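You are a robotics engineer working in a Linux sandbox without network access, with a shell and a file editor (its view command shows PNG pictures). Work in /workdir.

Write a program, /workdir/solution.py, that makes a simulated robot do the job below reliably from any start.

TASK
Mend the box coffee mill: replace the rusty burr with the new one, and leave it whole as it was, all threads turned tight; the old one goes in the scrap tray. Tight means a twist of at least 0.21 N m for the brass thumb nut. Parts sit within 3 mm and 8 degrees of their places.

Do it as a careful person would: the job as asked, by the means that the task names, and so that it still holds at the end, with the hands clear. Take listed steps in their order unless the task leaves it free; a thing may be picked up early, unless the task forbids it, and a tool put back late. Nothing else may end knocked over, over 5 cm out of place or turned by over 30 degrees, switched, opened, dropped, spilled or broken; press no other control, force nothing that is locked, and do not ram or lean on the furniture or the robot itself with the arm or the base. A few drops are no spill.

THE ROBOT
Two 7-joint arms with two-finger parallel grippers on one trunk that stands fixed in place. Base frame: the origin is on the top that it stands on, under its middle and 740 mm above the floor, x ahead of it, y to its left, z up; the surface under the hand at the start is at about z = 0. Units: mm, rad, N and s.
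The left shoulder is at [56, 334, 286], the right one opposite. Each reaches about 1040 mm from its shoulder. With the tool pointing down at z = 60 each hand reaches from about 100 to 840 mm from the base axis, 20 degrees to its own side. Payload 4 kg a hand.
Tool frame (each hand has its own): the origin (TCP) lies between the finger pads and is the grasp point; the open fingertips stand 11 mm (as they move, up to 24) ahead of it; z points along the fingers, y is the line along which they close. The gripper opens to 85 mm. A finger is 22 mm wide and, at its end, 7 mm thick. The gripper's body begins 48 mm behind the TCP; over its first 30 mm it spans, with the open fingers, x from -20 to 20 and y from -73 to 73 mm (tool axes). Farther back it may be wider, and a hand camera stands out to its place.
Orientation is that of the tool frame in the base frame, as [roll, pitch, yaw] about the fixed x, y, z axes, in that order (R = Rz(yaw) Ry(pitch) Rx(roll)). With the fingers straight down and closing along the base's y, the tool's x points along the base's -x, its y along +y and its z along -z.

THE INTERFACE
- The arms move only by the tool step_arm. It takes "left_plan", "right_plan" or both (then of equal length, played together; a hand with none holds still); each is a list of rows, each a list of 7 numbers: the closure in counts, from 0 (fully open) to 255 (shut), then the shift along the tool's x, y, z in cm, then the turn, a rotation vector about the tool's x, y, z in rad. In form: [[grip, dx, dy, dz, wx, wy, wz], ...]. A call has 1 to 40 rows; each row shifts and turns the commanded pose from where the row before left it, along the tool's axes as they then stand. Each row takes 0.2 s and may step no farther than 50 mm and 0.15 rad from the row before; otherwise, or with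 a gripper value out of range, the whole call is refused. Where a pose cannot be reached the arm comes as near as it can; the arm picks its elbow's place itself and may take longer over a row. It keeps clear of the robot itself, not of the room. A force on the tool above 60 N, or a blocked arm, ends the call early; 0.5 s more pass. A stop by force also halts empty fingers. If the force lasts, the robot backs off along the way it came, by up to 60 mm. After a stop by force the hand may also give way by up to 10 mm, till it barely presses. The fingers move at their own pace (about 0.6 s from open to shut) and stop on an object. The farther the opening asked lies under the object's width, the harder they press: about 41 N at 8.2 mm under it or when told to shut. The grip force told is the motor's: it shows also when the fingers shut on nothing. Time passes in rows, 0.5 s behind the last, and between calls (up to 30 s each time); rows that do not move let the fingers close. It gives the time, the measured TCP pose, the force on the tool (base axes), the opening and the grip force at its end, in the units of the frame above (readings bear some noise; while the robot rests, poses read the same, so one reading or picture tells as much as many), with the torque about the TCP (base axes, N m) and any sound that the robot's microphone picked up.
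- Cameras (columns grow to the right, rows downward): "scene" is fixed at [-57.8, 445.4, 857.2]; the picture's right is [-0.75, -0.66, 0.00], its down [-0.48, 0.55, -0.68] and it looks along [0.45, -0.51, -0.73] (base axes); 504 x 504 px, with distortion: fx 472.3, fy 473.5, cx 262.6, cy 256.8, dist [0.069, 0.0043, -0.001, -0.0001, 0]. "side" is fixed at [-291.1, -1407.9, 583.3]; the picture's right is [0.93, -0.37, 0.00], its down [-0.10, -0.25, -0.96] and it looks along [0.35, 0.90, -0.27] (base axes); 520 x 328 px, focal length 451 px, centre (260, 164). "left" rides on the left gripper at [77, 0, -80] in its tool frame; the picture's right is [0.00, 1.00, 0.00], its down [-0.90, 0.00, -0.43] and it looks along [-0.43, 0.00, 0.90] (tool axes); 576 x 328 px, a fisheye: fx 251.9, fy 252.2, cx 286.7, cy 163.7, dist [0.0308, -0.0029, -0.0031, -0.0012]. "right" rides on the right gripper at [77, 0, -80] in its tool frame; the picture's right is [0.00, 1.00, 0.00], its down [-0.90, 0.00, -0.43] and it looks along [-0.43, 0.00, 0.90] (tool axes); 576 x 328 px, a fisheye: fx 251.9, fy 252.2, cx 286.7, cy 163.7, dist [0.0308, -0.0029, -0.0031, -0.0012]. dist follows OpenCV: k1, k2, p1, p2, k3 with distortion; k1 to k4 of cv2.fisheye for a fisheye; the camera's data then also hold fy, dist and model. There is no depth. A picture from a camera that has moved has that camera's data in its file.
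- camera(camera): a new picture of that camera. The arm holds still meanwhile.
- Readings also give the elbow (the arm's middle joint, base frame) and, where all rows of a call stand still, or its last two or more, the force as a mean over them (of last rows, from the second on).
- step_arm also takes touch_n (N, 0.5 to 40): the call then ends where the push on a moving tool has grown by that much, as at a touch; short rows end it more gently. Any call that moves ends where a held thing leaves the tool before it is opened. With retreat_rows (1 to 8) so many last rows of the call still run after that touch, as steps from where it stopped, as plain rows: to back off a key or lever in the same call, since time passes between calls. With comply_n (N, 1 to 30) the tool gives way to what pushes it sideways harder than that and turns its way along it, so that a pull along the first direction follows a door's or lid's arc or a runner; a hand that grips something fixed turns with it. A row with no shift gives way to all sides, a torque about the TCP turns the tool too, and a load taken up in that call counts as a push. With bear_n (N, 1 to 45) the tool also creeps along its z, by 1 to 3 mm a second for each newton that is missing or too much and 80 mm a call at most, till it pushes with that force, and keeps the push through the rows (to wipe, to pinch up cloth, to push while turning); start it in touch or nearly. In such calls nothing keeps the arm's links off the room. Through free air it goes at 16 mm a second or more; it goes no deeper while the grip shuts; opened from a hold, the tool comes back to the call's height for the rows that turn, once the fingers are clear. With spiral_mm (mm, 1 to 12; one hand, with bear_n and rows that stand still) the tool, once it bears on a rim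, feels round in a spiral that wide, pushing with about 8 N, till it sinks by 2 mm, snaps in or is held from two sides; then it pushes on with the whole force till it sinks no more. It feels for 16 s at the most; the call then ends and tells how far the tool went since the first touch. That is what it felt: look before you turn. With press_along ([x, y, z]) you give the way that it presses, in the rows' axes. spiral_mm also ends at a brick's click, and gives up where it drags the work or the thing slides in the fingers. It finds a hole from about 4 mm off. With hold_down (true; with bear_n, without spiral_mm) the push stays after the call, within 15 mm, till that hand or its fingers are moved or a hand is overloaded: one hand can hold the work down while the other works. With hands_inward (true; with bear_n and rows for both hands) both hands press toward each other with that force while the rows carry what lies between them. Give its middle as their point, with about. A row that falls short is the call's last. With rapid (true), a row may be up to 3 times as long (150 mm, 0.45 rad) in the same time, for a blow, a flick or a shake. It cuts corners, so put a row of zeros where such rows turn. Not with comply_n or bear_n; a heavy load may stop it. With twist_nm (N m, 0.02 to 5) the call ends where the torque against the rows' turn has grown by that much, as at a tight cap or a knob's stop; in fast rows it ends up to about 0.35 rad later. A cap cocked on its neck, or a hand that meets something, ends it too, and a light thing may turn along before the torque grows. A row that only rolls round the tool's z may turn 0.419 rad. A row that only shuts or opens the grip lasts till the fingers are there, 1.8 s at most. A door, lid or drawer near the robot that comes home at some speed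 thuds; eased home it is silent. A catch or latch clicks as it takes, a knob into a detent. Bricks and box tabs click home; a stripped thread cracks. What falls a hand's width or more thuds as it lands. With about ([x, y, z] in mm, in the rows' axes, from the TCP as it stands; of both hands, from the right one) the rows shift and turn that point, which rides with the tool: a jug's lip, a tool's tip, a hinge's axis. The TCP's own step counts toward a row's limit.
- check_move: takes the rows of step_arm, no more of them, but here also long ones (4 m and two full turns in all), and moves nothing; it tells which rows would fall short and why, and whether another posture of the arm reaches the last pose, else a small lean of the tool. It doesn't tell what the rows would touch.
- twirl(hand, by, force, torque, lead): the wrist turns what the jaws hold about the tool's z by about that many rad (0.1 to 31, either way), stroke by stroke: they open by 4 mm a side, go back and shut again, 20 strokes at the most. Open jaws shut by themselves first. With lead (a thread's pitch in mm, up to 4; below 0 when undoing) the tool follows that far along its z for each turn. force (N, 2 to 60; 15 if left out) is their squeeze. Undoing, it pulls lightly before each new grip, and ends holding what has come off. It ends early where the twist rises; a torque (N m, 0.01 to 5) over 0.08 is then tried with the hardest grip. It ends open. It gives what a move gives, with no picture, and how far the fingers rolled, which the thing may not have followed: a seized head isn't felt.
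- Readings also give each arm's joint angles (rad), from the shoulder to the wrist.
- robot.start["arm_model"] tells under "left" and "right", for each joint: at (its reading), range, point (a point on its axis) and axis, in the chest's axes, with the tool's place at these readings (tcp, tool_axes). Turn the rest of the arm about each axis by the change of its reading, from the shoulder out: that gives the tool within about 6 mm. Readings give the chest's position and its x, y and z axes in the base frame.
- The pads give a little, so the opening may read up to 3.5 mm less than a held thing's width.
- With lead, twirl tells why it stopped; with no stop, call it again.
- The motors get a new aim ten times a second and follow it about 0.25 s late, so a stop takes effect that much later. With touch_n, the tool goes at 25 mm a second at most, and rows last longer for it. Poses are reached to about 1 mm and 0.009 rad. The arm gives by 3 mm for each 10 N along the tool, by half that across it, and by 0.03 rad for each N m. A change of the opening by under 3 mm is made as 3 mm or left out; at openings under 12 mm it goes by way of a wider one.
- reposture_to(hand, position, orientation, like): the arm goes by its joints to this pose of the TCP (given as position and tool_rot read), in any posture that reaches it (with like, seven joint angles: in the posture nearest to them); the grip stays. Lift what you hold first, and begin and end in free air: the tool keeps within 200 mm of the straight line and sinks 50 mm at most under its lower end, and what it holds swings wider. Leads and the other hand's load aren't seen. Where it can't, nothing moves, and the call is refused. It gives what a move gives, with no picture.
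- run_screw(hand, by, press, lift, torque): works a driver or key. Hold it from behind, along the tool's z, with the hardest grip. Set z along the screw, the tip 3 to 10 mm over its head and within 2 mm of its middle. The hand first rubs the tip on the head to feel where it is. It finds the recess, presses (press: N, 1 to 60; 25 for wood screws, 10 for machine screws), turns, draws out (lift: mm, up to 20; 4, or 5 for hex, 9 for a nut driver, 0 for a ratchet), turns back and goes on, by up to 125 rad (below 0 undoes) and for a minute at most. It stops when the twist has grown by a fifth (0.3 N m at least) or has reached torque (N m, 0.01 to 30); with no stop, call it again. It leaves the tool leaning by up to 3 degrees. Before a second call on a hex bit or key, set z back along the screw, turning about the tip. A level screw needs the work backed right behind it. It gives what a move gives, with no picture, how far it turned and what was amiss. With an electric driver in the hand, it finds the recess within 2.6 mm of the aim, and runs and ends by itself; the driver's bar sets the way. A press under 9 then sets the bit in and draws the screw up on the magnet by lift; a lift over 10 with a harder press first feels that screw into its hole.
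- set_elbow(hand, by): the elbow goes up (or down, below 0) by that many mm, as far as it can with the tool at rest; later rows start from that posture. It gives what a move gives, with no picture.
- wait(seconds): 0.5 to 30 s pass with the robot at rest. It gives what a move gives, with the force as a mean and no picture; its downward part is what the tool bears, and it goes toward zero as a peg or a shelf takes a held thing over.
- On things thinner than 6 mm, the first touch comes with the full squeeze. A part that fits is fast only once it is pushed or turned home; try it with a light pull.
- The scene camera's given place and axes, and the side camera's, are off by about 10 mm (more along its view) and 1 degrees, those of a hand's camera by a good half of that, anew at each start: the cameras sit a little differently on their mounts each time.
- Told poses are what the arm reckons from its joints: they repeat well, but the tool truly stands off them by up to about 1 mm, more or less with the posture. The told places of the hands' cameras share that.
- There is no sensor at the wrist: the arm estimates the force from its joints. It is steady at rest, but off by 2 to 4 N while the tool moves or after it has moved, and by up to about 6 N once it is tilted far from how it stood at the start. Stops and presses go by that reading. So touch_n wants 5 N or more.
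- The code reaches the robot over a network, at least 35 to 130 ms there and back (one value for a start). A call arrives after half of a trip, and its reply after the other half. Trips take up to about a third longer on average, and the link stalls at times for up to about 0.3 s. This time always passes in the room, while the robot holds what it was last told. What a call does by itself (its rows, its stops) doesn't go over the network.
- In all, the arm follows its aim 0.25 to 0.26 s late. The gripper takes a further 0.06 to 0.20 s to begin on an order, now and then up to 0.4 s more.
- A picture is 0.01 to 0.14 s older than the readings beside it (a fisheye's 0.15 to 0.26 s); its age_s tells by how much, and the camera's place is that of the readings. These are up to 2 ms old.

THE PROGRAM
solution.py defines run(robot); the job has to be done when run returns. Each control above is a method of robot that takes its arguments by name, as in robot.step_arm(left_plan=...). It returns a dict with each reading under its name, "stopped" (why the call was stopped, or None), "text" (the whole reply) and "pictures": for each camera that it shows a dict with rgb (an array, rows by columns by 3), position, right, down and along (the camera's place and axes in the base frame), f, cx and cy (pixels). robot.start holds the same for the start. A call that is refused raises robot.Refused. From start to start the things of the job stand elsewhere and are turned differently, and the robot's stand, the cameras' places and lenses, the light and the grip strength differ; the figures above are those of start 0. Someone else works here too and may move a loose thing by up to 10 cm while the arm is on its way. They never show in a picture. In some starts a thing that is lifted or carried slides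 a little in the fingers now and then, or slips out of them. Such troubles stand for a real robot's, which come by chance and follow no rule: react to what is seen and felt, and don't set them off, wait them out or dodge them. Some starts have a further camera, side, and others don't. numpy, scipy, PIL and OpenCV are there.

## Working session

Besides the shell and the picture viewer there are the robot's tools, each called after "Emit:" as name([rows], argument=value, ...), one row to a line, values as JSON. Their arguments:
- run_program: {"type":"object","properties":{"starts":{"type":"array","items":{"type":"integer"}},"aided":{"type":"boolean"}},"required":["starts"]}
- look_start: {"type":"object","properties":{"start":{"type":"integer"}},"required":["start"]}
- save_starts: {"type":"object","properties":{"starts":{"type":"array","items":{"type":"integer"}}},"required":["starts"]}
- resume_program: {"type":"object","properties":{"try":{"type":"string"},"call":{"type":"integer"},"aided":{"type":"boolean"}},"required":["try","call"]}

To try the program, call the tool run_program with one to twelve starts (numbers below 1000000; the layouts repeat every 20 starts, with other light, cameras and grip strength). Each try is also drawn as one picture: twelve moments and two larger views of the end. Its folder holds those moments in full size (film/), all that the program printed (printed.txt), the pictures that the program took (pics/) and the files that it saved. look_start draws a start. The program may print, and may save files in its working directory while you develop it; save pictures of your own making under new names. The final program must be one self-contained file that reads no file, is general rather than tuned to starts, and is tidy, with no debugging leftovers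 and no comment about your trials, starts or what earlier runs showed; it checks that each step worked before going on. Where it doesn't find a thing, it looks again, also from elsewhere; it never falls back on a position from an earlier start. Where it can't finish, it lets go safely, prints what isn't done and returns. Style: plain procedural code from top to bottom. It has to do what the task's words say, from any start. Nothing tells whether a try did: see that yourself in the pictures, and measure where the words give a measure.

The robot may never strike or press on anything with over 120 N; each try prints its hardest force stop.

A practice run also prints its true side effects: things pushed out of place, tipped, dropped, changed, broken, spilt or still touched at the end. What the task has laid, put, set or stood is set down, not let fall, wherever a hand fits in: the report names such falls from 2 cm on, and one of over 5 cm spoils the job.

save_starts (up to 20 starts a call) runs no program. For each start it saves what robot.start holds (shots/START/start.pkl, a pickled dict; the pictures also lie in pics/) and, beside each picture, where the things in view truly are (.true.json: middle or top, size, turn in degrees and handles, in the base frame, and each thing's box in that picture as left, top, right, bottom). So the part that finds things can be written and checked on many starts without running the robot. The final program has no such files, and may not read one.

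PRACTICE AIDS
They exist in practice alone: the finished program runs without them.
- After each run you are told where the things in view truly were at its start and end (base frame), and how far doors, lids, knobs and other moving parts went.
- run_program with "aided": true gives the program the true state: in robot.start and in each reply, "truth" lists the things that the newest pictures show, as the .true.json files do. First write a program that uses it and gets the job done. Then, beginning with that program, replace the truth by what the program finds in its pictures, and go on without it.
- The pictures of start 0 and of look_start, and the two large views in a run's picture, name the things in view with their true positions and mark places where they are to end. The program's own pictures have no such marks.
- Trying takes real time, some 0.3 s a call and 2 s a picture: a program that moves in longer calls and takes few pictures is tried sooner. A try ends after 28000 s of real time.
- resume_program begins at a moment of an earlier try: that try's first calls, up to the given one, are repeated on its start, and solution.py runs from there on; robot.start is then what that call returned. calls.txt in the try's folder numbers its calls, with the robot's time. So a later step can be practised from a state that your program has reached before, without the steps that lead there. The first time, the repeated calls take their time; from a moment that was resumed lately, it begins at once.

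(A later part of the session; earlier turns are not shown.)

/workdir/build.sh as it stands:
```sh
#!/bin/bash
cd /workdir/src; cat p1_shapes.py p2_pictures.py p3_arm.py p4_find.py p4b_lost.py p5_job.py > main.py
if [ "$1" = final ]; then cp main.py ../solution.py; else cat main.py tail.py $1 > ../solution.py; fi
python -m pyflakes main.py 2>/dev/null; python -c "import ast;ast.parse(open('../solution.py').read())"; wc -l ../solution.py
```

```bash
cd /workdir; cat src/p5_job.py; cat src/slips.py; cat src/tail.py
```

```text
# ---------------------------------------------------------------- taking and putting parts

CLEAR = 50.0  # a lift that clears whatever lies on the board
OVER_BOARD = BOARD_TOP + CLEAR
OVER_SHAFT = SHAFT_TOP + 16


def foot_offset(name):
    """Where a part's foot is in the tool frame when it is held as meant."""
    part = PARTS[name]
    return tool_axes(0, part['lean']).T @ [-part['back'], 0, -part['up']]


def wide(width):
    return min(width + 16, 85)


def easy_yaw(name):
    """The yaw at which the wrist has most room to take a part."""
    return -60 if PARTS[name]['lean'] else -90


def take_hold(name):
    (position, axes), pose = tool_pose(), S['at'].pop(name)
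    S.update(held=name, held_width=S['read']['right_width'], grasp=(axes.T @ (pose[0] - position), axes.T @ pose[1]))
    if name in S['stack']:
        S['stack'].remove(name)


def seize(name, width, doubt=3):
    """Shut the fingers on a part. Tells whether they stopped at its width; if not, they open again."""
    opening = S['opening']
    if abs(set_opening(width - doubt - 6) - width) > doubt:
        set_opening(opening)
        return False
    take_hold(name)
    return True


def let_go():
    S['at'][S['held']], S['held'] = held_pose(), None
    set_opening(min(S['held_width'] + 9, 85))


def check_grasp(view):
    """Measure how the held part sits in the fingers. Tells whether it is upright and where it was gripped."""
    shape, (position, axes), before = SHAPES[S['held']], tool_pose(), held_pose()
    sideways = axes[:, 1]
    freedom = np.array([[*0.7 * sideways, 0, 0, 0], [*1.5 * np.cross(sideways, UP), 0, 0, 0], [0, 0, 0, 0, 0, 3],
                        [0, 0, 1.5, 0, 0, 0], [0, 0, 0, *2 * sideways]])
    fits = [refine([view], shape, (before[0] - drop * UP, before[1]), freedom[:count], reaches=(5, 4, 3, 2, 1.5))
            for drop, count in ((0, 4), (0, 5), (4, 5), (8, 5))]
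    scores = [likeness(view, shape, fit) - doubt for fit, doubt in zip(fits, (0, 0.07, 0.09, 0.11))]
    if max(scores) < 0.3:
        return False
    pose = fits[np.argmax(scores)]
    S['grasp'] = axes.T @ (pose[0] - position), axes.T @ pose[1]
    return tilt_of(pose) < 6 and apart(pose[0], before[0]) < 6


def carry(point, yaw, lean):
    travel(*tool_at(point, yaw, lean, S['grasp'][0]))


def lower(point, force):
    """Bring the held part's foot down to a point till it touches. Gives how far above the point it stopped."""
    for _ in range(3):
        before = held_pose()[0][2]
        straight(tool_at(point - 7 * UP, S['yaw'], S['lean'], S['grasp'][0])[0], 5, touch_n=force)
        height = held_pose()[0][2]
        if height < point[2] + 2 or height > before - 1:
            break
    return height - point[2]


def free_spot(wanted, lean, avoid):
    """A place on the board and a yaw of the hand with room for the held part, as near as may be."""
    name, near, opening = S['held'], held_pose()[0], wide(round(S['held_width']))
    if name in ('nut', 'sleeve') and apart(near, S['at']['mill'][0]) < 70:
        near = near + [160, 0, 0]  # should they fall, these roll off the table, except toward the leaflet
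    points = np.array([[x, y, BOARD_TOP] for x in np.arange(120, 700, 15) for y in np.arange(-400, 380, 15)])
    points = points[on_board(points, 30 + PARTS[name]['width'] / 2)]
    points = sorted(points, key=lambda point: apart(point, near) + 0.3 * point[1])
    wanting_room = [pose[0] for other, pose in S['at'].items() if other in ('new burr', 'ring', *S['astray'])]
    for margin in (29, 18, 6):
        for point in points:
            if room(point[None] + 10 * UP) < min(margin + 10, 29) or any(apart(point, other) < 50 for other in avoid):
                continue
            for yaw in hand_yaws(point, wanted, 30)[:12 if lean > 50 or margin < 29 else 2]:
                axes = tool_axes(yaw, lean)
                part = placed(S['grasp'], OUTLINES[name]) @ axes.T
                position = at_height(point - axes @ S['grasp'][0], BOARD_TOP - part[:, 2].min())
                stations = [(position, yaw, lean)] + [(position, yaw, 0)] * (lean > 50)
                if (all(reachable(position + rise * UP, *station[1:]) for station in stations for rise in (0, 170))
                        and on_board(position + part, 25).all()
                        and all(np.linalg.norm(position + part - foot, axis=1).min() > 2.7 * margin for foot in wanting_room)
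                        and all(hand_room(station, opening, least=margin / 2) > margin / 2 for station in stations)
                        and room_above(position + part) > margin):
                    return position, yaw
    raise Stuck(f'there is no room to put the {name} down')


def touch_down(wanted, lean):
    """Bring the held part down on a free spot of the board, with the tool at about this yaw and this lean."""
    avoid = []
    for _ in range(5):
        position, yaw = free_spot(wanted, lean, avoid)
        avoid.append(held_pose((position, tool_axes(yaw, lean)))[0])
        try:
            travel(position + CLEAR * UP, yaw, lean)
        except Stuck:
            continue
        if lower(avoid[-1], 6) < 10:
            return
        straight(position + CLEAR * UP, 15)
    raise Stuck(f"something is in the way wherever the {S['held']} is put down")


def put_down(wanted, lean):
    touch_down(wanted, lean)
    let_go()
    straight(S['aim'][0] + CLEAR * UP, 30)


def usual_yaw(name, barred=()):
    """The yaw at which to take an upright part; the crank is taken along its arm."""
    part, (foot, axes) = PARTS[name], S['at'][name]
    if name == 'crank':
        spin = heading(S['at']['mill'][1][:, 0]) + S['headings'][name] - heading(axes[:, 0])
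        yaws = sorted(hand_yaws(foot, heading(axes[:, 0]), 180), key=lambda yaw: abs(wrap(yaw + spin + 110)))
    else:
        yaws = hand_yaws(foot, easy_yaw(name))
    yaws = [yaw for yaw in yaws if all(abs(yaw - other) > 15 for other in barred)] or yaws
    return best_yaw(foot, yaws, part['lean'], foot_offset(name), wide(part['width']), name)


def stands_free(name):
    """Whether a loose part stands upright on the floor, in reach and with room for the usual grip."""
    part, pose = PARTS[name], S['at'][name]
    if tilt_of(pose) > 14 or pose[0][2] > floor_under(pose[0]) + 4.5:
        return False
    try:
        station = tool_at(pose[0], usual_yaw(name), part['lean'], foot_offset(name))
    except Stuck:
        return False
    return hand_room(station, wide(part['width']), name) > 2


def approach(name, barred):
    """Hover over a part, ready to take it, and look. Tells whether it stands just below the hand."""
    part, (foot, axes) = PARTS[name], S['at'][name]
    if name not in S['stack'] and not stands_free(name):
        recover(name)
        return False
    height = max(OVER_SHAFT - 10, foot[2] + 30) if name in S['stack'] else OVER_BOARD
    S['opening'] = wide(part['width'])
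    travel(*tool_at(at_height(foot, height), usual_yaw(name, barred), part['lean'], foot_offset(name)))
    view = look()
    if name in S['stack'] and not check_mill(view):
        return False
    if not (check_on_shaft(view, name, axes) if name in S['stack'] else recognise(view, name, (foot, axes), 25)):
        recover(name)
        return False
    swing = wrap(heading(S['at'][name][1][:, 0]) - heading(axes[:, 0])) if name == 'crank' else 0
    return apart(S['at'][name][0], foot) < 8 and abs(swing) < 10


def descend(position):
    """Lower the open hand gently. Tells whether it got there."""
    for _ in range(3):
        if straight(position, 5, touch_n=10) or tool_pose()[0][2] < position[2] + 2:
            break
    return tool_pose()[0][2] < position[2] + 3


def pick_up(name):
    """Take a part from the shaft or the board and lift it clear."""
    part, barred = PARTS[name], []
    for _ in range(12):
        if name == 'nut' and name in S['stack']:
            unscrew_nut()
            return
        if not approach(name, barred):
            continue
        (foot, axes), hover, on_shaft = S['at'][name], S['aim'][0], name in S['stack']
        yaw = S['yaw'] + (wrap(heading(axes[:, 0]) - S['yaw'], 180) if name == 'crank' else 0)
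        position = tool_at(foot, yaw, part['lean'], foot_offset(name))[0]
        move((at_height(position, hover[2]), yaw, part['lean'], 20))
        if descend(position) and seize(name, part['width']):
            if on_shaft:
                draw_off()
            else:
                straight(at_height(S['aim'][0], hover[2]), 12)
            return
        straight(at_height(S['aim'][0], hover[2]), 20)
        barred.append(yaw)
        if len(barred) % 2 == 0:
            recover(name)
    raise Stuck(f'the {name} could not be taken')


def draw_off():
    """Slide the held part up the shaft, stopping if it binds, so that the mill isn't dragged along."""
    for _ in range(5):
        if straight(S['aim'][0] + (OVER_SHAFT - held_pose(S['aim'])[0][2]) * UP, 5, touch_n=12):
            return
    raise Stuck(f"the {S['held']} binds on the shaft")


def check_set_down(name):
    if not recognise(look(), name, S['at'][name], 15):
        recover(name)


def set_aside(name, wanted=None):
    put_down(S['yaw'] if wanted is None else wanted, PARTS[name]['lean'])
    check_set_down(name)
    return name not in S['stack']


def is_scrapped(name):
    middle = placed(S['at'][name], MIDDLES[name])
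    return name == 'old burr' and in_tray(middle, 8) and middle[2] < TRAY_FLOOR + 19


def scrap(name):
    """Set the held part down in the middle of the tray."""
    lean = PARTS[name]['lean']
    for _ in range(4):
        middle = at_height(S['at']['tray'][0], TRAY_FLOOR)
        yaw = best_yaw(middle, hand_yaws(middle, easy_yaw(name)), lean, S['grasp'][0], PARTS[name]['width'] + 9)
        carry(at_height(middle, OVER_BOARD), yaw, lean)
        score, pose = search(look(), SHAPES['tray'], S['at']['tray'], 15, (0,), in_hand())
        if score < 0.3:
            seek(spot_tray, 'tray')
            continue
        S['at']['tray'] = at_height(pose[0], BOARD_TOP), pose[1]
        if apart(pose[0], middle) < 6 and lower(middle, 6) < 10:
            let_go()
            straight(S['aim'][0] + CLEAR * UP, 30)
            check_set_down(name)
            return is_scrapped(name)
    raise Stuck(f'the {name} could not be set down in the tray')


def line_up(name, yaw):
    """Bring the held part up to the shaft and look at both. Tells whether the part sits well in the fingers."""
    lean = PARTS[name]['lean']
    aside = -60 * tool_axes(yaw, 0)[:, 0] if lean else 0  # from straight above, the part would hide the mill
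    for _ in range(4):
        carry(at_height(S['at']['mill'][0] + aside, OVER_SHAFT), yaw, lean)
        view = look()
        if not check_grasp(view):
            return False
        if check_mill(view):
            return True
    raise Stuck('the mill does not stay in its place')


def spin_needed(name):
    """How far the hand has to turn to give the crank or the hopper the heading that it had on the mill."""
    if name not in S['headings']:
        return 0.0
    return wrap(heading(S['at']['mill'][1][:, 0]) + S['headings'][name] - heading(held_pose()[1][:, 0]))


def slide_on(name):
    """Lower the held part over the shaft onto its seat, let go and check how it sits."""
    lean, seat = PARTS[name]['lean'], at_height(S['at']['mill'][0], PARTS[name]['seat'])
    if name in S['headings']:
        wanted = wrap(S['yaw'] + spin_needed(name) + 110) - 110
        yaws = hand_yaws(seat, wanted, 120 if name == 'hopper' else 360)
    else:
        yaws = hand_yaws(seat, easy_yaw(name))
    if not yaws:
        set_aside(name, 10)
        return False
    if not check_grasp(look()) or not line_up(name, best_yaw(seat, yaws, lean, S['grasp'][0], wide(PARTS[name]['width']))):
        set_aside(name)
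        return False
    seat = at_height(S['at']['mill'][0], PARTS[name]['seat'])
    yaw = S['yaw'] + np.clip(wrap(spin_needed(name), 120), -15, 15)
    move(*[(*tool_at(at_height(seat, z), yaw, lean, S['grasp'][0]), 12) for z in (OVER_SHAFT, SHAFT_TOP + 8)])
    for force in (8, 10, 14):
        short = lower(seat, force)
        if short < 5:
            break
        if short + seat[2] > SHAFT_TOP - 8:
            send([STILL] * 2, bear_n=8, spiral_mm=5, press_along=list(map(float, S['aim'][1].T @ -UP)))
            seat = at_height(held_pose()[0], seat[2])
    else:
        draw_off()
        set_aside(name)
        return False
    if name == 'ring':  # it has play round the burr
        straight(S['aim'][0] + at_height(seat - held_pose()[0], 0), 5, touch_n=10)
    let_go()
    S['stack'].append(name)
    straight(S['aim'][0] + (OVER_SHAFT + 2 - seat[2]) * UP, 30)
    view = look()
    return check_mill(view) and check_on_shaft(view, name, S['at'][name][1]) and apart(S['at'][name][0], S['at']['mill'][0]) < 2.2


def bring(name, put):
    """Take a part and put it somewhere, again if it slips out or doesn't end up right."""
    for attempt in range(8):
        try:
            if S['held'] != name:
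                pick_up(name)
            if put(name):
                return
            if attempt % 2 and not S['held']:
                recover(name)
        except Slipped:
            print(f'The {name} slipped out of the fingers.')
            recover(name)
            if is_scrapped(name) or (put is set_aside and name not in S['stack']):
                return
    raise Stuck(f'the {name} could not be brought to its place')


# ---------------------------------------------------------------- righting a part that has fallen

def on_shaft(name):
    """Whether the shaft passes through a part's bore."""
    bore = placed(S['at'][name], 7 * UP)
    return apart(bore, S['at']['mill'][0]) < 9 and tilt_of(S['at'][name]) < 35 and 60 < bore[2] < SHAFT_TOP + 5


def holds(name):
    """Ways to hold a part: the point between the pads, in its own frame, the width there, and whether it is by the ends."""
    if name == 'crank':
        return [(np.array([0, 0, 8]), 22, False), (np.array([63.7, 0, 22]), 20, False)][:1 if on_shaft(name) else 2]
    if name == 'hopper':
        return [(np.array([0, 0, 31]), 79, False)]
    return [(MIDDLES[name], PARTS[name]['width'] - 1, False), (MIDDLES[name], round(2 * MIDDLES[name][2]), True)]


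def righting_lean(name, grasp, width):
    """The lean at which to set down a part so held, and what speaks against it: the tilt left and the hand in the way."""
    leans = np.arange(-30, 71, 5)
    ups = np.stack([np.sin(np.radians(leans)), 0 * leans, -np.cos(np.radians(leans))])
    upright = grasp[1][:, 2] @ ups
    tilts = np.degrees(np.arccos(np.clip(abs(upright) if name == 'sleeve' else upright, -1, 1)))
    drops = (placed(grasp, OUTLINES[name]) @ ups).min(axis=0) - (hand_points(width) @ ups).min(axis=0)
    faults = tilts + 0.05 * abs(leans) + 8 * np.maximum(drops - 2, 0)
    return int(leans[faults.argmin()]), faults.min()


def rescue_grips(name):
    """The grips on a part however it lies, as (fault, (position, yaw, lean), width), the best first."""
< truncated lines 354-450 >
...           inside = other == 'hopper' and apart(foot, S['at'][other][0]) < 35
                    bring(other, set_aside)
                    S['at'][name] = S['at'][other if inside else name]
                elif not rescue(name, -0.8, barred):
                    raise Stuck(f'the hand cannot get at the {name}')
        except Slipped:
            print(f'The {name} slipped out of the fingers.')
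    else:
        raise Stuck(f'the {name} could not be stood up')
    S['astray'].remove(name)
    if 'new burr' in stack:
        for part in stack[len(S['stack']):]:
            bring(part, slide_on)


# ---------------------------------------------------------------- the thumb nut

PITCH = 1.2
STROKE = 5.6  # rad
TIGHT = 0.21  # N m


def at_nut(height, yaw):
    return tool_at(at_height(S['at']['mill'][0], height), yaw, 0, foot_offset('nut'))


def grip_nut():
    if abs(set_opening(PARTS['nut']['width'] - 9) - PARTS['nut']['width']) > 3:
        raise Stuck('the nut is not between the fingers')


def new_grip(height, yaw):
    """Ease off, open, roll back to the start of a stroke and grip the nut again at this height."""
    move((*at_nut(height, S['yaw']), 10), touch_n=30)
    set_opening(PARTS['nut']['width'] + 10)
    roll(np.radians(S['yaw'] - yaw))
    trim_aim()
    move((*at_nut(height, yaw), 10))
    grip_nut()


def bear(depth):
    """Aim deeper by so many mm, or higher below 0. Gives how far the hand rose."""
    before = tool_pose()[0][2]
    send([[0, 0, depth / 10, 0, 0, 0]])
    return tool_pose()[0][2] - before


def unscrew_nut():
    """Turn the nut off stroke by stroke under a light pull, and end holding it."""
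    S['first_yaw'] = heading(S['at']['mill'][0] - SHOULDER) - 30 - np.degrees(STROKE)
    S['opening'], height = wide(PARTS['nut']['width']), S['seats']['nut']
    for _ in range(4):
        travel(*at_nut(OVER_SHAFT + 4, S['first_yaw']))
        if check_mill(look()):
            break
    move((*at_nut(height, S['first_yaw']), 5), touch_n=10)
    grip_nut()
    for stroke in range(14):
        before, tight = tool_pose()[0][2], height == PARTS['nut']['seat']
        bear(3.5 if tight else -3.5)  # bearing down keeps the mill from turning along
        roll(-STROKE)
        height += PITCH * STROKE / (2 * np.pi)
        loose = not tight and (tool_pose()[0][2] > before + 2.2 or S['read']['right_contact_force'][2] > -3.5)
        if loose and tool_pose()[0][2] + bear(-3) > before + 3.8:
            if 'strokes' not in S:
                S['strokes'], S['seats']['nut'] = stroke, height
            S['at']['nut'] = tool_pose()[0] - PARTS['nut']['up'] * UP, np.eye(3)
            take_hold('nut')
            return
        new_grip(height, S['first_yaw'])
    raise Stuck('the nut does not come off')


def start_nut(name):
    """Set the held nut on the shaft and turn it by a stroke. Tells whether its thread has taken."""
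    last_yaw = S['first_yaw'] + np.degrees(STROKE)
    if not check_grasp(look()) or not line_up(name, -90):
        set_aside(name)
        return False
    roll(np.radians(S['yaw'] - last_yaw))
    middle = S['at']['mill'][0]
    move((*tool_at(at_height(middle, SHAFT_TOP + 5), last_yaw, 0, S['grasp'][0]), 10))
    if lower(at_height(middle, S['seats'][name]), 6) > 3:
        send([STILL] * 2, bear_n=8, spiral_mm=4)
    bear(2.2)
    roll(STROKE, twist_nm=0.7)
    if bear(S['aim'][0][2] - tool_pose()[0][2] - 3.5) > 1.5:
        draw_off()
        roll(np.radians(S['yaw'] + 90))
        return False
    S['at'][name], S['held'] = held_pose(), None
    S['stack'].append(name)
    return True


def is_tight(twists, stroke_done):
    """Whether the twist stands well over what was read while the nut ran free, or stays over it as the pads slip."""
    over = np.array(twists) - np.median(twists[:16])
    return min(over[-2:]) > 2 * TIGHT or (stroke_done and np.mean(over[-8:]) > 0.8 * TIGHT and max(over[-16:]) > 1.4 * TIGHT)


def tighten_nut():
    """Run the nut down as many strokes as it surely took, then go on in small steps till it is tight."""
    last_yaw, twists = S['first_yaw'] + np.degrees(STROKE), []
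    for stroke in range(1, S['strokes'] + 4):
        new_grip(max(S['seats']['nut'] - stroke * PITCH * STROKE / (2 * np.pi), PARTS['nut']['seat']), last_yaw)
        twists.append(S['read']['right_torque'][2])
        if stroke < S['strokes'] and roll(STROKE, twist_nm=0.5):
            continue
        bear(4)  # bearing down keeps the mill from turning along
        while S['yaw'] > S['first_yaw'] + 5 and not is_tight(twists, False):
            roll(0.2 if max(twists[-3:]) < np.median(twists) + 0.15 else 0.1)
            twists.append(S['read']['right_torque'][2])
        if is_tight(twists, True):
            S['seats']['nut'] = PARTS['nut']['seat']
            set_opening(wide(PARTS['nut']['width']))
            straight(at_height(S['aim'][0], 225), 20)
            return
    raise Stuck('the nut does not get tight')


# ---------------------------------------------------------------- the job

def final_check():
    """Look the mill and the tray over, and name what is not as it should be."""
    travel(at_height(S['at']['mill'][0], 225), -90, 0)
    view = look()
    check_mill(view)
    amiss = [name for name in ('nut', 'crank', 'hopper') if not check_on_shaft(view, name, S['at'][name][1])]
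    view = look_down_on(S['at']['tray'][0], 260, -90)
    if not spot_tray(view):
        seek(spot_tray, 'tray')
        view = look_down_on(S['at']['tray'][0], 260, -90)
    if not recognise(view, 'old burr', S['at']['tray'], 35):
        hunt('old burr')
    if not is_scrapped('old burr'):
        amiss.append('old burr')
    if amiss:
        raise Stuck('not seen in place at the end: ' + ', '.join(amiss))


def withdraw():
    """Put down whatever is still held, if need be on the first thing under it, open the hand and lift it clear."""
    try:
        if S['held']:
            try:
                put_down(S['yaw'], S['lean'])
            except Stuck:
                straight(at_height(S['middle'], max(S['aim'][0][2], 230)), 20, touch_n=10)
                straight(at_height(S['aim'][0], 0), 5, touch_n=6)
    except Slipped:
        print('A part slipped out of the fingers as it was being put down.')
    S['held'] = None
    set_opening(wide(S['read']['right_width']))
    straight(at_height(S['aim'][0], max(S['aim'][0][2], 260)), 25)


def run(robot):
    S.update(robot=robot, read=robot.start, mount=np.zeros(6), at={}, held=None, opening=85, fixes=0, headings={}, astray=[],
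             seats={name: part['seat'] for name, part in PARTS.items()},
             stack=['old burr', 'ring', 'hopper', 'sleeve', 'crank', 'nut'], middle=np.array([310.0, -20, 0]), far_edge=440)
    S['aim'] = tool_pose()
    S.update(yaw=wrap(heading(S['aim'][1][:, 1]) - 90), lean=0.0)
    step = 'finding the things'
    try:
        park_left_arm()
        untwist()
        survey()
        step = 'taking the mill apart'
        while len(S['stack']) > 1:
            bring(S['stack'][-1], set_aside)
        step = 'scrapping the old burr'
        bring('old burr', scrap)
        step = 'putting the mill together with the new burr'
        for name in ('new burr', 'ring', 'hopper', 'sleeve', 'crank'):
            bring(name, slide_on)
        step = 'tightening the nut'
        bring('nut', start_nut)
        tighten_nut()
        step = 'the last look'
        final_check()
        print('The mill is mended and the old burr lies in the scrap tray.')
    except (Stuck, Slipped, robot.Refused) as trouble:
        print(f'Not done, from {step} on: {trouble}')
    withdraw()

# ======== practice harness: let parts fall while they are carried over the mill, to exercise the recovery
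FORCE={'out':{'nut':1,'crank':1,'old burr':1},'in':{'nut':3,'crank':2,'new burr':1}}
RNG={}
_send2=send
def send(rows,**k):
    n=S['held']
    if n and not k and 'mill' in S['at'] and 'recover' not in ' '.join(STACK):
        rng=RNG.setdefault('r',np.random.default_rng(int(abs(sum(S['robot'].start['left_position']))*10)+SEED))
        (p,a),rs=S['aim'],[]
        r0=apart(held_pose((p,a))[0],S['at']['mill'][0])
        for row in rows:
            p,a=p+a@row[:3]*10,a@Rotation.from_rotvec(row[3:]).as_matrix(); rs.append(apart(held_pose((p,a))[0],S['at']['mill'][0]))
        way='out' if r0<10 and rs[-1]>85 else 'in' if r0>85 and rs[-1]<65 else None
        if way and FORCE[way].get(n,0)>0:
            FORCE[way][n]-=1; want=rng.uniform(5,85)
            i=max(int(np.argmin(abs(np.array(rs)-want)))-1,0)
            c=int(round((85.2-S['opening'])*3)); o=int(max(0,round((85.2-S['held_width']-25)*3)))
            plan=[[c if j<i else o,*map(float,row)] for j,row in enumerate(rows[:i+3])]
            S['read']=S['robot'].step_arm(right_plan=plan)
            S['aim'],S['fixes']=tool_pose(),0
            S['yaw']+=wrap(heading(S['aim'][1][:,1])-90-S['yaw']); S['lean']=np.degrees(np.arctan2(S['aim'][1][2,0],-S['aim'][1][2,2]))
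            S['at'][n],S['held']=held_pose(),None; S['opening']=85
            S['robot'].wait(seconds=2)
            for cam in ('scene',):
                for t in S['robot'].camera(camera=cam).get('truth') or []:
                    if t['name']==TRUE[n]: T[t['name']]=t; note('FELL',n,way,'r %.0f'%want,np.array(t['centre'])-at_height(S['at']['mill'][0],0),'tilt',t['tilt'],loud=True); raise Slipped()
            note('FELL',n,way,'r %.0f'%want,'unseen',loud=True)
            raise Slipped()
    return _send2(rows,**k)
_print=print
def print(*a):
    if 'slipped out' in str(a[0]) or '> re' in str(a[0]) or 'is_tight' in str(a[0]) or '> seek' in str(a[0]): return
    _print(*a)
SEED=0


# ================= DEBUG TAIL =================
import pickle, time, traceback, functools
np.set_printoptions(precision=1, suppress=True, linewidth=200)
TRUE={'mill':'box mill body','tray':'scrap tray','old burr':'rusty burr','new burr':'new burr','ring':'grinding ring','hopper':'brass hopper','sleeve':'spacer sleeve','crank':'crank handle','nut':'brass thumb nut'}
LOG=[]; TEXT=[]; T={}; STACK=[]; T0=time.time()
def note(*a, loud=False):
    line='[%.0f|%d] '%(S['read']['clock'],len(LOG)-1)+' '.join(str(np.round(x,2)) if isinstance(x,(float,np.floating)) else str(x) for x in a); TEXT.append(line)
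    if loud: print(line[:170])
def true_foot(n):
    t=T.get(TRUE[n])
    if t is None: return None
    c=np.array(t['centre'],float); c[2]-=t['size'][2]/2
    if n=='crank': c-=14*turn('z',t['yaw'])[:,0]
    return c
def err(n,pose):
    t=T.get(TRUE[n])
    if t is None or pose is None: return '' if pose is None else '%s tilt %.0f h %.0f'%(pose[0],tilt_of(pose),heading(pose[1][:,0]))
    return 'err %s tilt %.0f/%.0f h %.0f/%.0f'%(pose[0]-true_foot(n),tilt_of(pose),t['tilt'],heading(pose[1][:,0]),t['yaw'])
def look():
    r=S['robot'].camera(camera='right'); pic=r['pictures']['right']
    now={t['name']:t for t in r.get('truth') or []}; T.update(now)
    LOG.append(dict(tag='/'.join(STACK[-2:]),cam='right',pic=pic,pose=tool_pose(),width=S['read']['right_width'],truth=now,clock=S['read']['clock'],
        state=pickle.loads(pickle.dumps({k:v for k,v in S.items() if k not in('robot','read','overviews')}))))
    return make_view(pic,tool_pose(),S['read']['right_width'])
def traced(name,after=None,loud=False):
    f=globals()[name]
    @functools.wraps(f)
    def g(*a,**k):
        label=name+' '+' '.join(x for x in a if isinstance(x,str)); STACK.append(label) if after is None else None
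        if after is None: note('>',label,loud=loud)
        try: r=f(*a,**k)
        finally:
            if after is None: STACK.pop()
        if after:
            x=after(r,*a)
            if len(x): note(label,*x,loud=name=='is_tight')
        elif r is not None: note('<',label,len(r) if isinstance(r,list) else r)
        return r
    globals()[name]=g
for n in ('survey','unscrew_nut','approach','pick_up','set_aside','scrap','slide_on','line_up','start_nut','tighten_nut','final_check'): traced(n)
for n in ('recover','rescue','seek'): traced(n,loud=True)
for n in ('hunt','untwist','look_round','touch_down','stand_up'): traced(n)
traced('recognise',lambda r,v,n,*a:(r,likeness(v,SHAPES[n],S['at'][n],things(n)) if r else '',err(n,S['at'].get(n))))
traced('fit_anyhow',lambda r,v,n,p,*a:(p,r[0],r[1],placed(r[2],MIDDLES[n]) if r[2] else '','tilt %.0f h %.0f'%(tilt_of(r[2]),heading(r[2][1][:,2])) if r[2] else '','true',[T.get(TRUE[n],{}).get(k) for k in ('centre','tilt')]))
traced('choose_grip',lambda r,n,l,b:(l,None if r is None else (r[0][0],int(r[0][1]),*r[0][2:],*r[1:])))
traced('changes',lambda r,v,b:(np.array(r)[:6,:2].round().tolist() if r else [],))
traced('in_the_way',lambda r,n:(r,))
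traced('descend',lambda r,p:(r,tool_pose()[0]-p,S['read']['right_contact_force']))
traced('is_tight',lambda r,t,d:(r,np.round(np.array(t)*100).astype(int).tolist()) if d else ())
traced('check_mill',lambda r,v:(r,likeness(v,stack_shape(),S['at']['mill'],in_hand()),err('mill',S['at']['mill'])))
traced('check_on_shaft',lambda r,v,n,*a:(r,likeness(v,SHAPES[n],S['at'][n],things(n)) if n in S['at'] else '',err(n,S['at'].get(n))))
traced('check_grasp',lambda r,v:(r,likeness(v,SHAPES[S['held']],held_pose()),'off',tool_pose()[1]@(S['grasp'][0]-foot_offset(S['held'])),err(S['held'],held_pose())))
traced('calibrate',lambda r,v:(r,S['mount'][:3],np.degrees(S['mount'][3:])*10,err('mill',S['at']['mill'])))
traced('spot_tray',lambda r,v:(r,err('tray',S['at'].get('tray'))))
traced('strangers',lambda r,v:(np.array(r)[:6,:2].round().tolist() if r else [],))
traced('lower',lambda r,p,f:(r,S['read']['right_contact_force'],'xy',(held_pose()[0]-p)[:2]))
traced('seize',lambda r,n,*a:(r,S['read']['right_width'],S['read']['right_finger_force'],S['read']['right_contact_force'],'yaw',round(S['yaw'])))
traced('bear',lambda r,d:(d,r,S['read']['right_contact_force']))
traced('roll',lambda r,a:(a,r,'z',tool_pose()[0][2]-31,S['read']['right_contact_force'],S['read']['right_torque'],S['read']['right_joint angles'][6]))
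traced('free_spot',lambda r,*a:(r[0],r[1]))
traced('travel',lambda r,p,y,l:(p,round(y),round(l),'J',np.array(S['read']['right_joint angles'])))
_send=send
def send(rows,**k):
    try: return _send(rows,**k)
    finally:
        r=S['read']; notes=[l for l in r['text'].split('\n') if not l.startswith(('left','right_','chest','clock','right joints')) and 'changed by as much' not in l]
        if notes: note('NOTE',notes,r['right_position'],r['right_width'],r['right_contact_force'],loud='torque grew' not in str(notes) and sum('NOTE' in t for t in TEXT)<6)
_run=run
def run(robot):
    T.update({t['name']:t for t in robot.start.get('truth') or []})
    try: _run(robot)
    except Exception: traceback.print_exc(); TEXT.append(traceback.format_exc())
    finally:
        note('end real %.0f'%(time.time()-T0),loud=True)
        pickle.dump(LOG,open('log.pkl','wb')); open('trace.txt','w').write('\n'.join(TEXT)+'\n')
```

```bash
cd /workdir; sed -n 350,455p src/p5_job.py; cat tr; cat ed.py; cat vlib.py
```

```text
def rescue_grips(name):
    """The grips on a part however it lies, as (fault, (position, yaw, lean), width), the best first."""
    (foot, axes), grips = S['at'][name], []
    for point, width, by_ends in holds(name):
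        point = foot + axes @ point
        for yaw in hand_yaws(point, -90):
            slant = np.degrees(np.arcsin(min(abs(tool_axes(yaw, 0)[:, 1] @ axes[:, 2]), 1)))
            slant = 90 - slant if by_ends else slant
            for lean, aside, depth in product(range(-30, 61, 15), (0, -5, 5, -9, 9), (11, 7, 4)) if slant < 21 else ():
                station, tool = tool_at(point, yaw, lean, [aside, 0, fingertip(width) - depth]), tool_axes(yaw, lean)
                if (hand_points(width) @ tool[2]).min() + station[0][2] > floor_under(point) + 1.5:
                    fault = righting_lean(name, (tool.T @ (foot - station[0]), tool.T @ axes), width)[1] + slant
                    fault += 0.2 * aside ** 2 + 0.4 * (11 - depth) ** 2 + 0.1 * abs(lean) + 0.02 * abs(yaw + 90)
                    grips.append((fault, station, width))
    return sorted(grips, key=lambda grip: grip[0])


def choose_grip(name, least, barred):
    """The station, width and opening of the best grip that is in reach, has that much room and hasn't failed before."""
    best = np.inf, None
    for fault, station, width in rescue_grips(name):
        (position, yaw, lean), pose = station, S['at'][name]
        fault += 40 * sum(np.linalg.norm(position - at) < 8 and abs(yaw - y) + abs(lean - l) < 20 for at, y, l in barred)
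        if fault < best[0] and reachable(*station) and reachable(position + 60 * UP, yaw, lean):
            for opening in (min(width + 7, 85), min(width + 14, 85)):
                gap = hand_room(station, opening, name, least=least)
                if gap < least:
                    break
                if distance(SHAPES[name], pose, placed((position, tool_axes(yaw, lean)), hand_points(opening))).min() > 0:
                    best = min(best, (fault + 8 * max(4 - gap, 0) + 8 * (opening < width + 8), (station, width, opening)),
                               key=lambda entry: entry[0])
    return best[1]


def stand_up(name, width):
    """Set the held part down upright. If that takes a new hold on the way, the open fingers keep it from rolling off."""
    lean = righting_lean(name, S['grasp'], width)[0]
    touch_down(S['yaw'], lean)
    middle, half_way = placed(held_pose(), MIDDLES[name]), lean > 50 and 60 < tilt_of(held_pose()) < 120
    let_go()
    if half_way and name != 'crank':
        offset = [0, 0, fingertip(width) - 7]
        move(*[(*tool_at(middle + rise * UP, S['yaw'], lean, offset), 5) for rise, lean in ((4, 50), (4, 20), (0, -10))])
        if seize(name, width, 6):
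            straight(S['aim'][0] + CLEAR * UP, 12)
            put_down(S['yaw'], righting_lean(name, S['grasp'], width)[0])
            return
    straight(S['aim'][0] + CLEAR * UP, 15)


def rescue(name, least, barred):
    """Take a part however it lies and stand it on a free spot. Tells whether there was a grip to try."""
    pose, threaded = S['at'][name], on_shaft(name)
    covered_over = not threaded and room_above(placed(pose, OUTLINES[name]) + 10 * UP, name) < -2.5
    grip = None if covered_over else choose_grip(name, least, barred)
    if grip is None:
        return False
    (position, yaw, lean), width, S['opening'] = grip
    barred.append(grip[0])
    travel(position + CLEAR * UP, yaw, lean)
    if descend(position) and seize(name, width, 6):
        if threaded:
            bore, upright = placed(pose, 7 * UP), righting_lean(name, S['grasp'], width)[0]
            offset = tool_axes(yaw, lean).T @ (bore - position)
            move((*tool_at(at_height(S['at']['mill'][0], bore[2]), yaw, upright, offset), 5), touch_n=12)
        lifted = S['aim'][0] + (OVER_SHAFT + 5 - pose[0][2] if threaded else CLEAR) * UP
        if any(straight(lifted, 5, touch_n=10) for _ in range(3)):
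            stand_up(name, width)
        else:
            straight(position, 5, touch_n=6)
            let_go()
    return True


def in_the_way(name):
    """The part that most likely keeps the hand from a stray one: the top one on the mill, or the nearest loose one."""
    foot = S['at'][name][0]
    if len(S['stack']) > 1 and apart(foot, S['at']['mill'][0]) < 110:
        return S['stack'][-1]
    loose = [other for other in PARTS if other in S['at'] and other not in S['stack'] + S['astray']
             and 30 < apart(S['at'][other][0], foot) < 130 and not is_scrapped(other)]
    return min(loose, key=lambda other: apart(S['at'][other][0], foot), default=None)


def recover(name):
    """Find a part that has gone astray and stand it up on the board, moving and putting back what is in the way."""
    stack, barred = [part for part in S['stack'] if part != name], []
    S['astray'].append(name)
    for _ in range(12):
        position = S['aim'][0]
        straight(at_height(position, max(position[2], 215 if apart(position, S['at']['mill'][0]) < 120 else 90)), 20)
        hunt(name)
        if name in S['stack'] or is_scrapped(name) or stands_free(name):
            break
        try:
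            if not rescue(name, 1.0, barred):
                other, foot = in_the_way(name), S['at'][name][0]
                if other:
                    inside = other == 'hopper' and apart(foot, S['at'][other][0]) < 35
                    bring(other, set_aside)
                    S['at'][name] = S['at'][other if inside else name]
                elif not rescue(name, -0.8, barred):
                    raise Stuck(f'the hand cannot get at the {name}')
        except Slipped:
#!/bin/bash
# tr run_dir from_pattern lines
sed -n "/$2/,\$p" runs/$1/trace.txt | grep -E '^\[[0-9]+\|' | grep -v -E "travel|look_round|> put_down|> approach|< approach|free_spot|spot_tray|> hunt|> pick_up|> set_aside|< set_aside|> rescue|< rescue.*True|check_mill  True|roll  |bear  " | sed 's/np.float64//g; s/np.int64//g; s/array//g; s/  */ /g' | cut -c1-170 | head -${3:-40}
p1,p2,p3,p4,p4b,p5=['/workdir/src/'+n+'.py' for n in ('p1_shapes','p2_pictures','p3_arm','p4_find','p4b_lost','p5_job')]
def sub(f,a,b):
    s=open(f).read(); assert s.count(a)==1,(f,a,s.count(a)); open(f,'w').write(s.replace(a,b))
def between(f,a,z,b):
    s=open(f).read(); assert s.count(a)==1,(f,a,s.count(a)); i=s.index(a); j=s.index(z,i+len(a)); open(f,'w').write(s[:i]+b+s[j:])
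import pickle,sys,glob,time
exec(open('/workdir/src/main.py').read())
np.set_printoptions(precision=2,suppress=True,linewidth=200)
from PIL import Image, ImageDraw
TRUE={'mill':'box mill body','tray':'scrap tray','old burr':'rusty burr','new burr':'new burr','ring':'grinding ring','hopper':'brass hopper','sleeve':'spacer sleeve','crank':'crank handle','nut':'brass thumb nut'}
def true_poses(T):
    out={}
    for n,t in TRUE.items():
        if t not in T or T[t]['tilt']>10: continue
        t=T[t]; c=np.array(t['centre'],float); c[2]-=t['size'][2]/2; R=turn('z',t['yaw'])
        if n=='crank': c-=14*R[:,0]
        if n=='hopper': R=turn('z',t['yaw']-90)
        out[n]=(c,R)
    return out
def view_of(l):
    if 'state' in l: S.update(pickle.loads(pickle.dumps(l['state'])))
    S['read']={'right_position':l['pose'][0],'right_tool_rot':Rotation.from_matrix(l['pose'][1]).as_euler('xyz'),'right_width':l['width']}
    return make_view(l['pic'],l['pose'],l['width'])
def overlay(l,view,poses,scale=3,box=None,mask=False,text=None):
    rgb=l['pic']['rgb'].copy()
    if mask: rgb[view['clear']<0.5]//=2; rgb[view['clear']<0.5,2]+=60
    im=Image.fromarray(rgb); im=im.resize((int(im.width*scale),int(im.height*scale)),Image.BICUBIC); d=ImageDraw.Draw(im)
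    for n,p in poses.items():
        pts,_=visible_edges(SHAPES[n],p,eye_of(view),[(SHAPES[k],q) for k,q in poses.items() if k!=n])
        for u,v in (project(view,pts@p[1].T+p[0])+0.5)*scale-0.5: d.rectangle([u-0.5,v-0.5,u+0.6,v+0.6] if scale>2 else [u,v,u,v],fill=(255,0,255))
    if box: im=im.crop([b*scale for b in box])
    if text: ImageDraw.Draw(im).text((2,2),text,fill=(255,255,0))
    return im
def sheet(ims,cols,out='/tmp/a.png'):
    w=max(i.width for i in ims);h=max(i.height for i in ims)
    W=Image.new('RGB',(w*cols,h*((len(ims)+cols-1)//cols)))
    for k,i in enumerate(ims): W.paste(i,((k%cols)*w,(k//cols)*h))
    W.save(out)
def fresh():
    S.update(mount=np.zeros(6),at={},held=None,astray=[],headings={},seats={n:p['seat'] for n,p in PARTS.items()},stack=['old burr','ring','hopper','sleeve','crank','nut'],middle=np.array([310.,-20,0]),far_edge=440)
fresh()
```

```bash
cd /workdir; cp -r src bak/src_024; ./build.sh
```

```text
1699 ../solution.py
```

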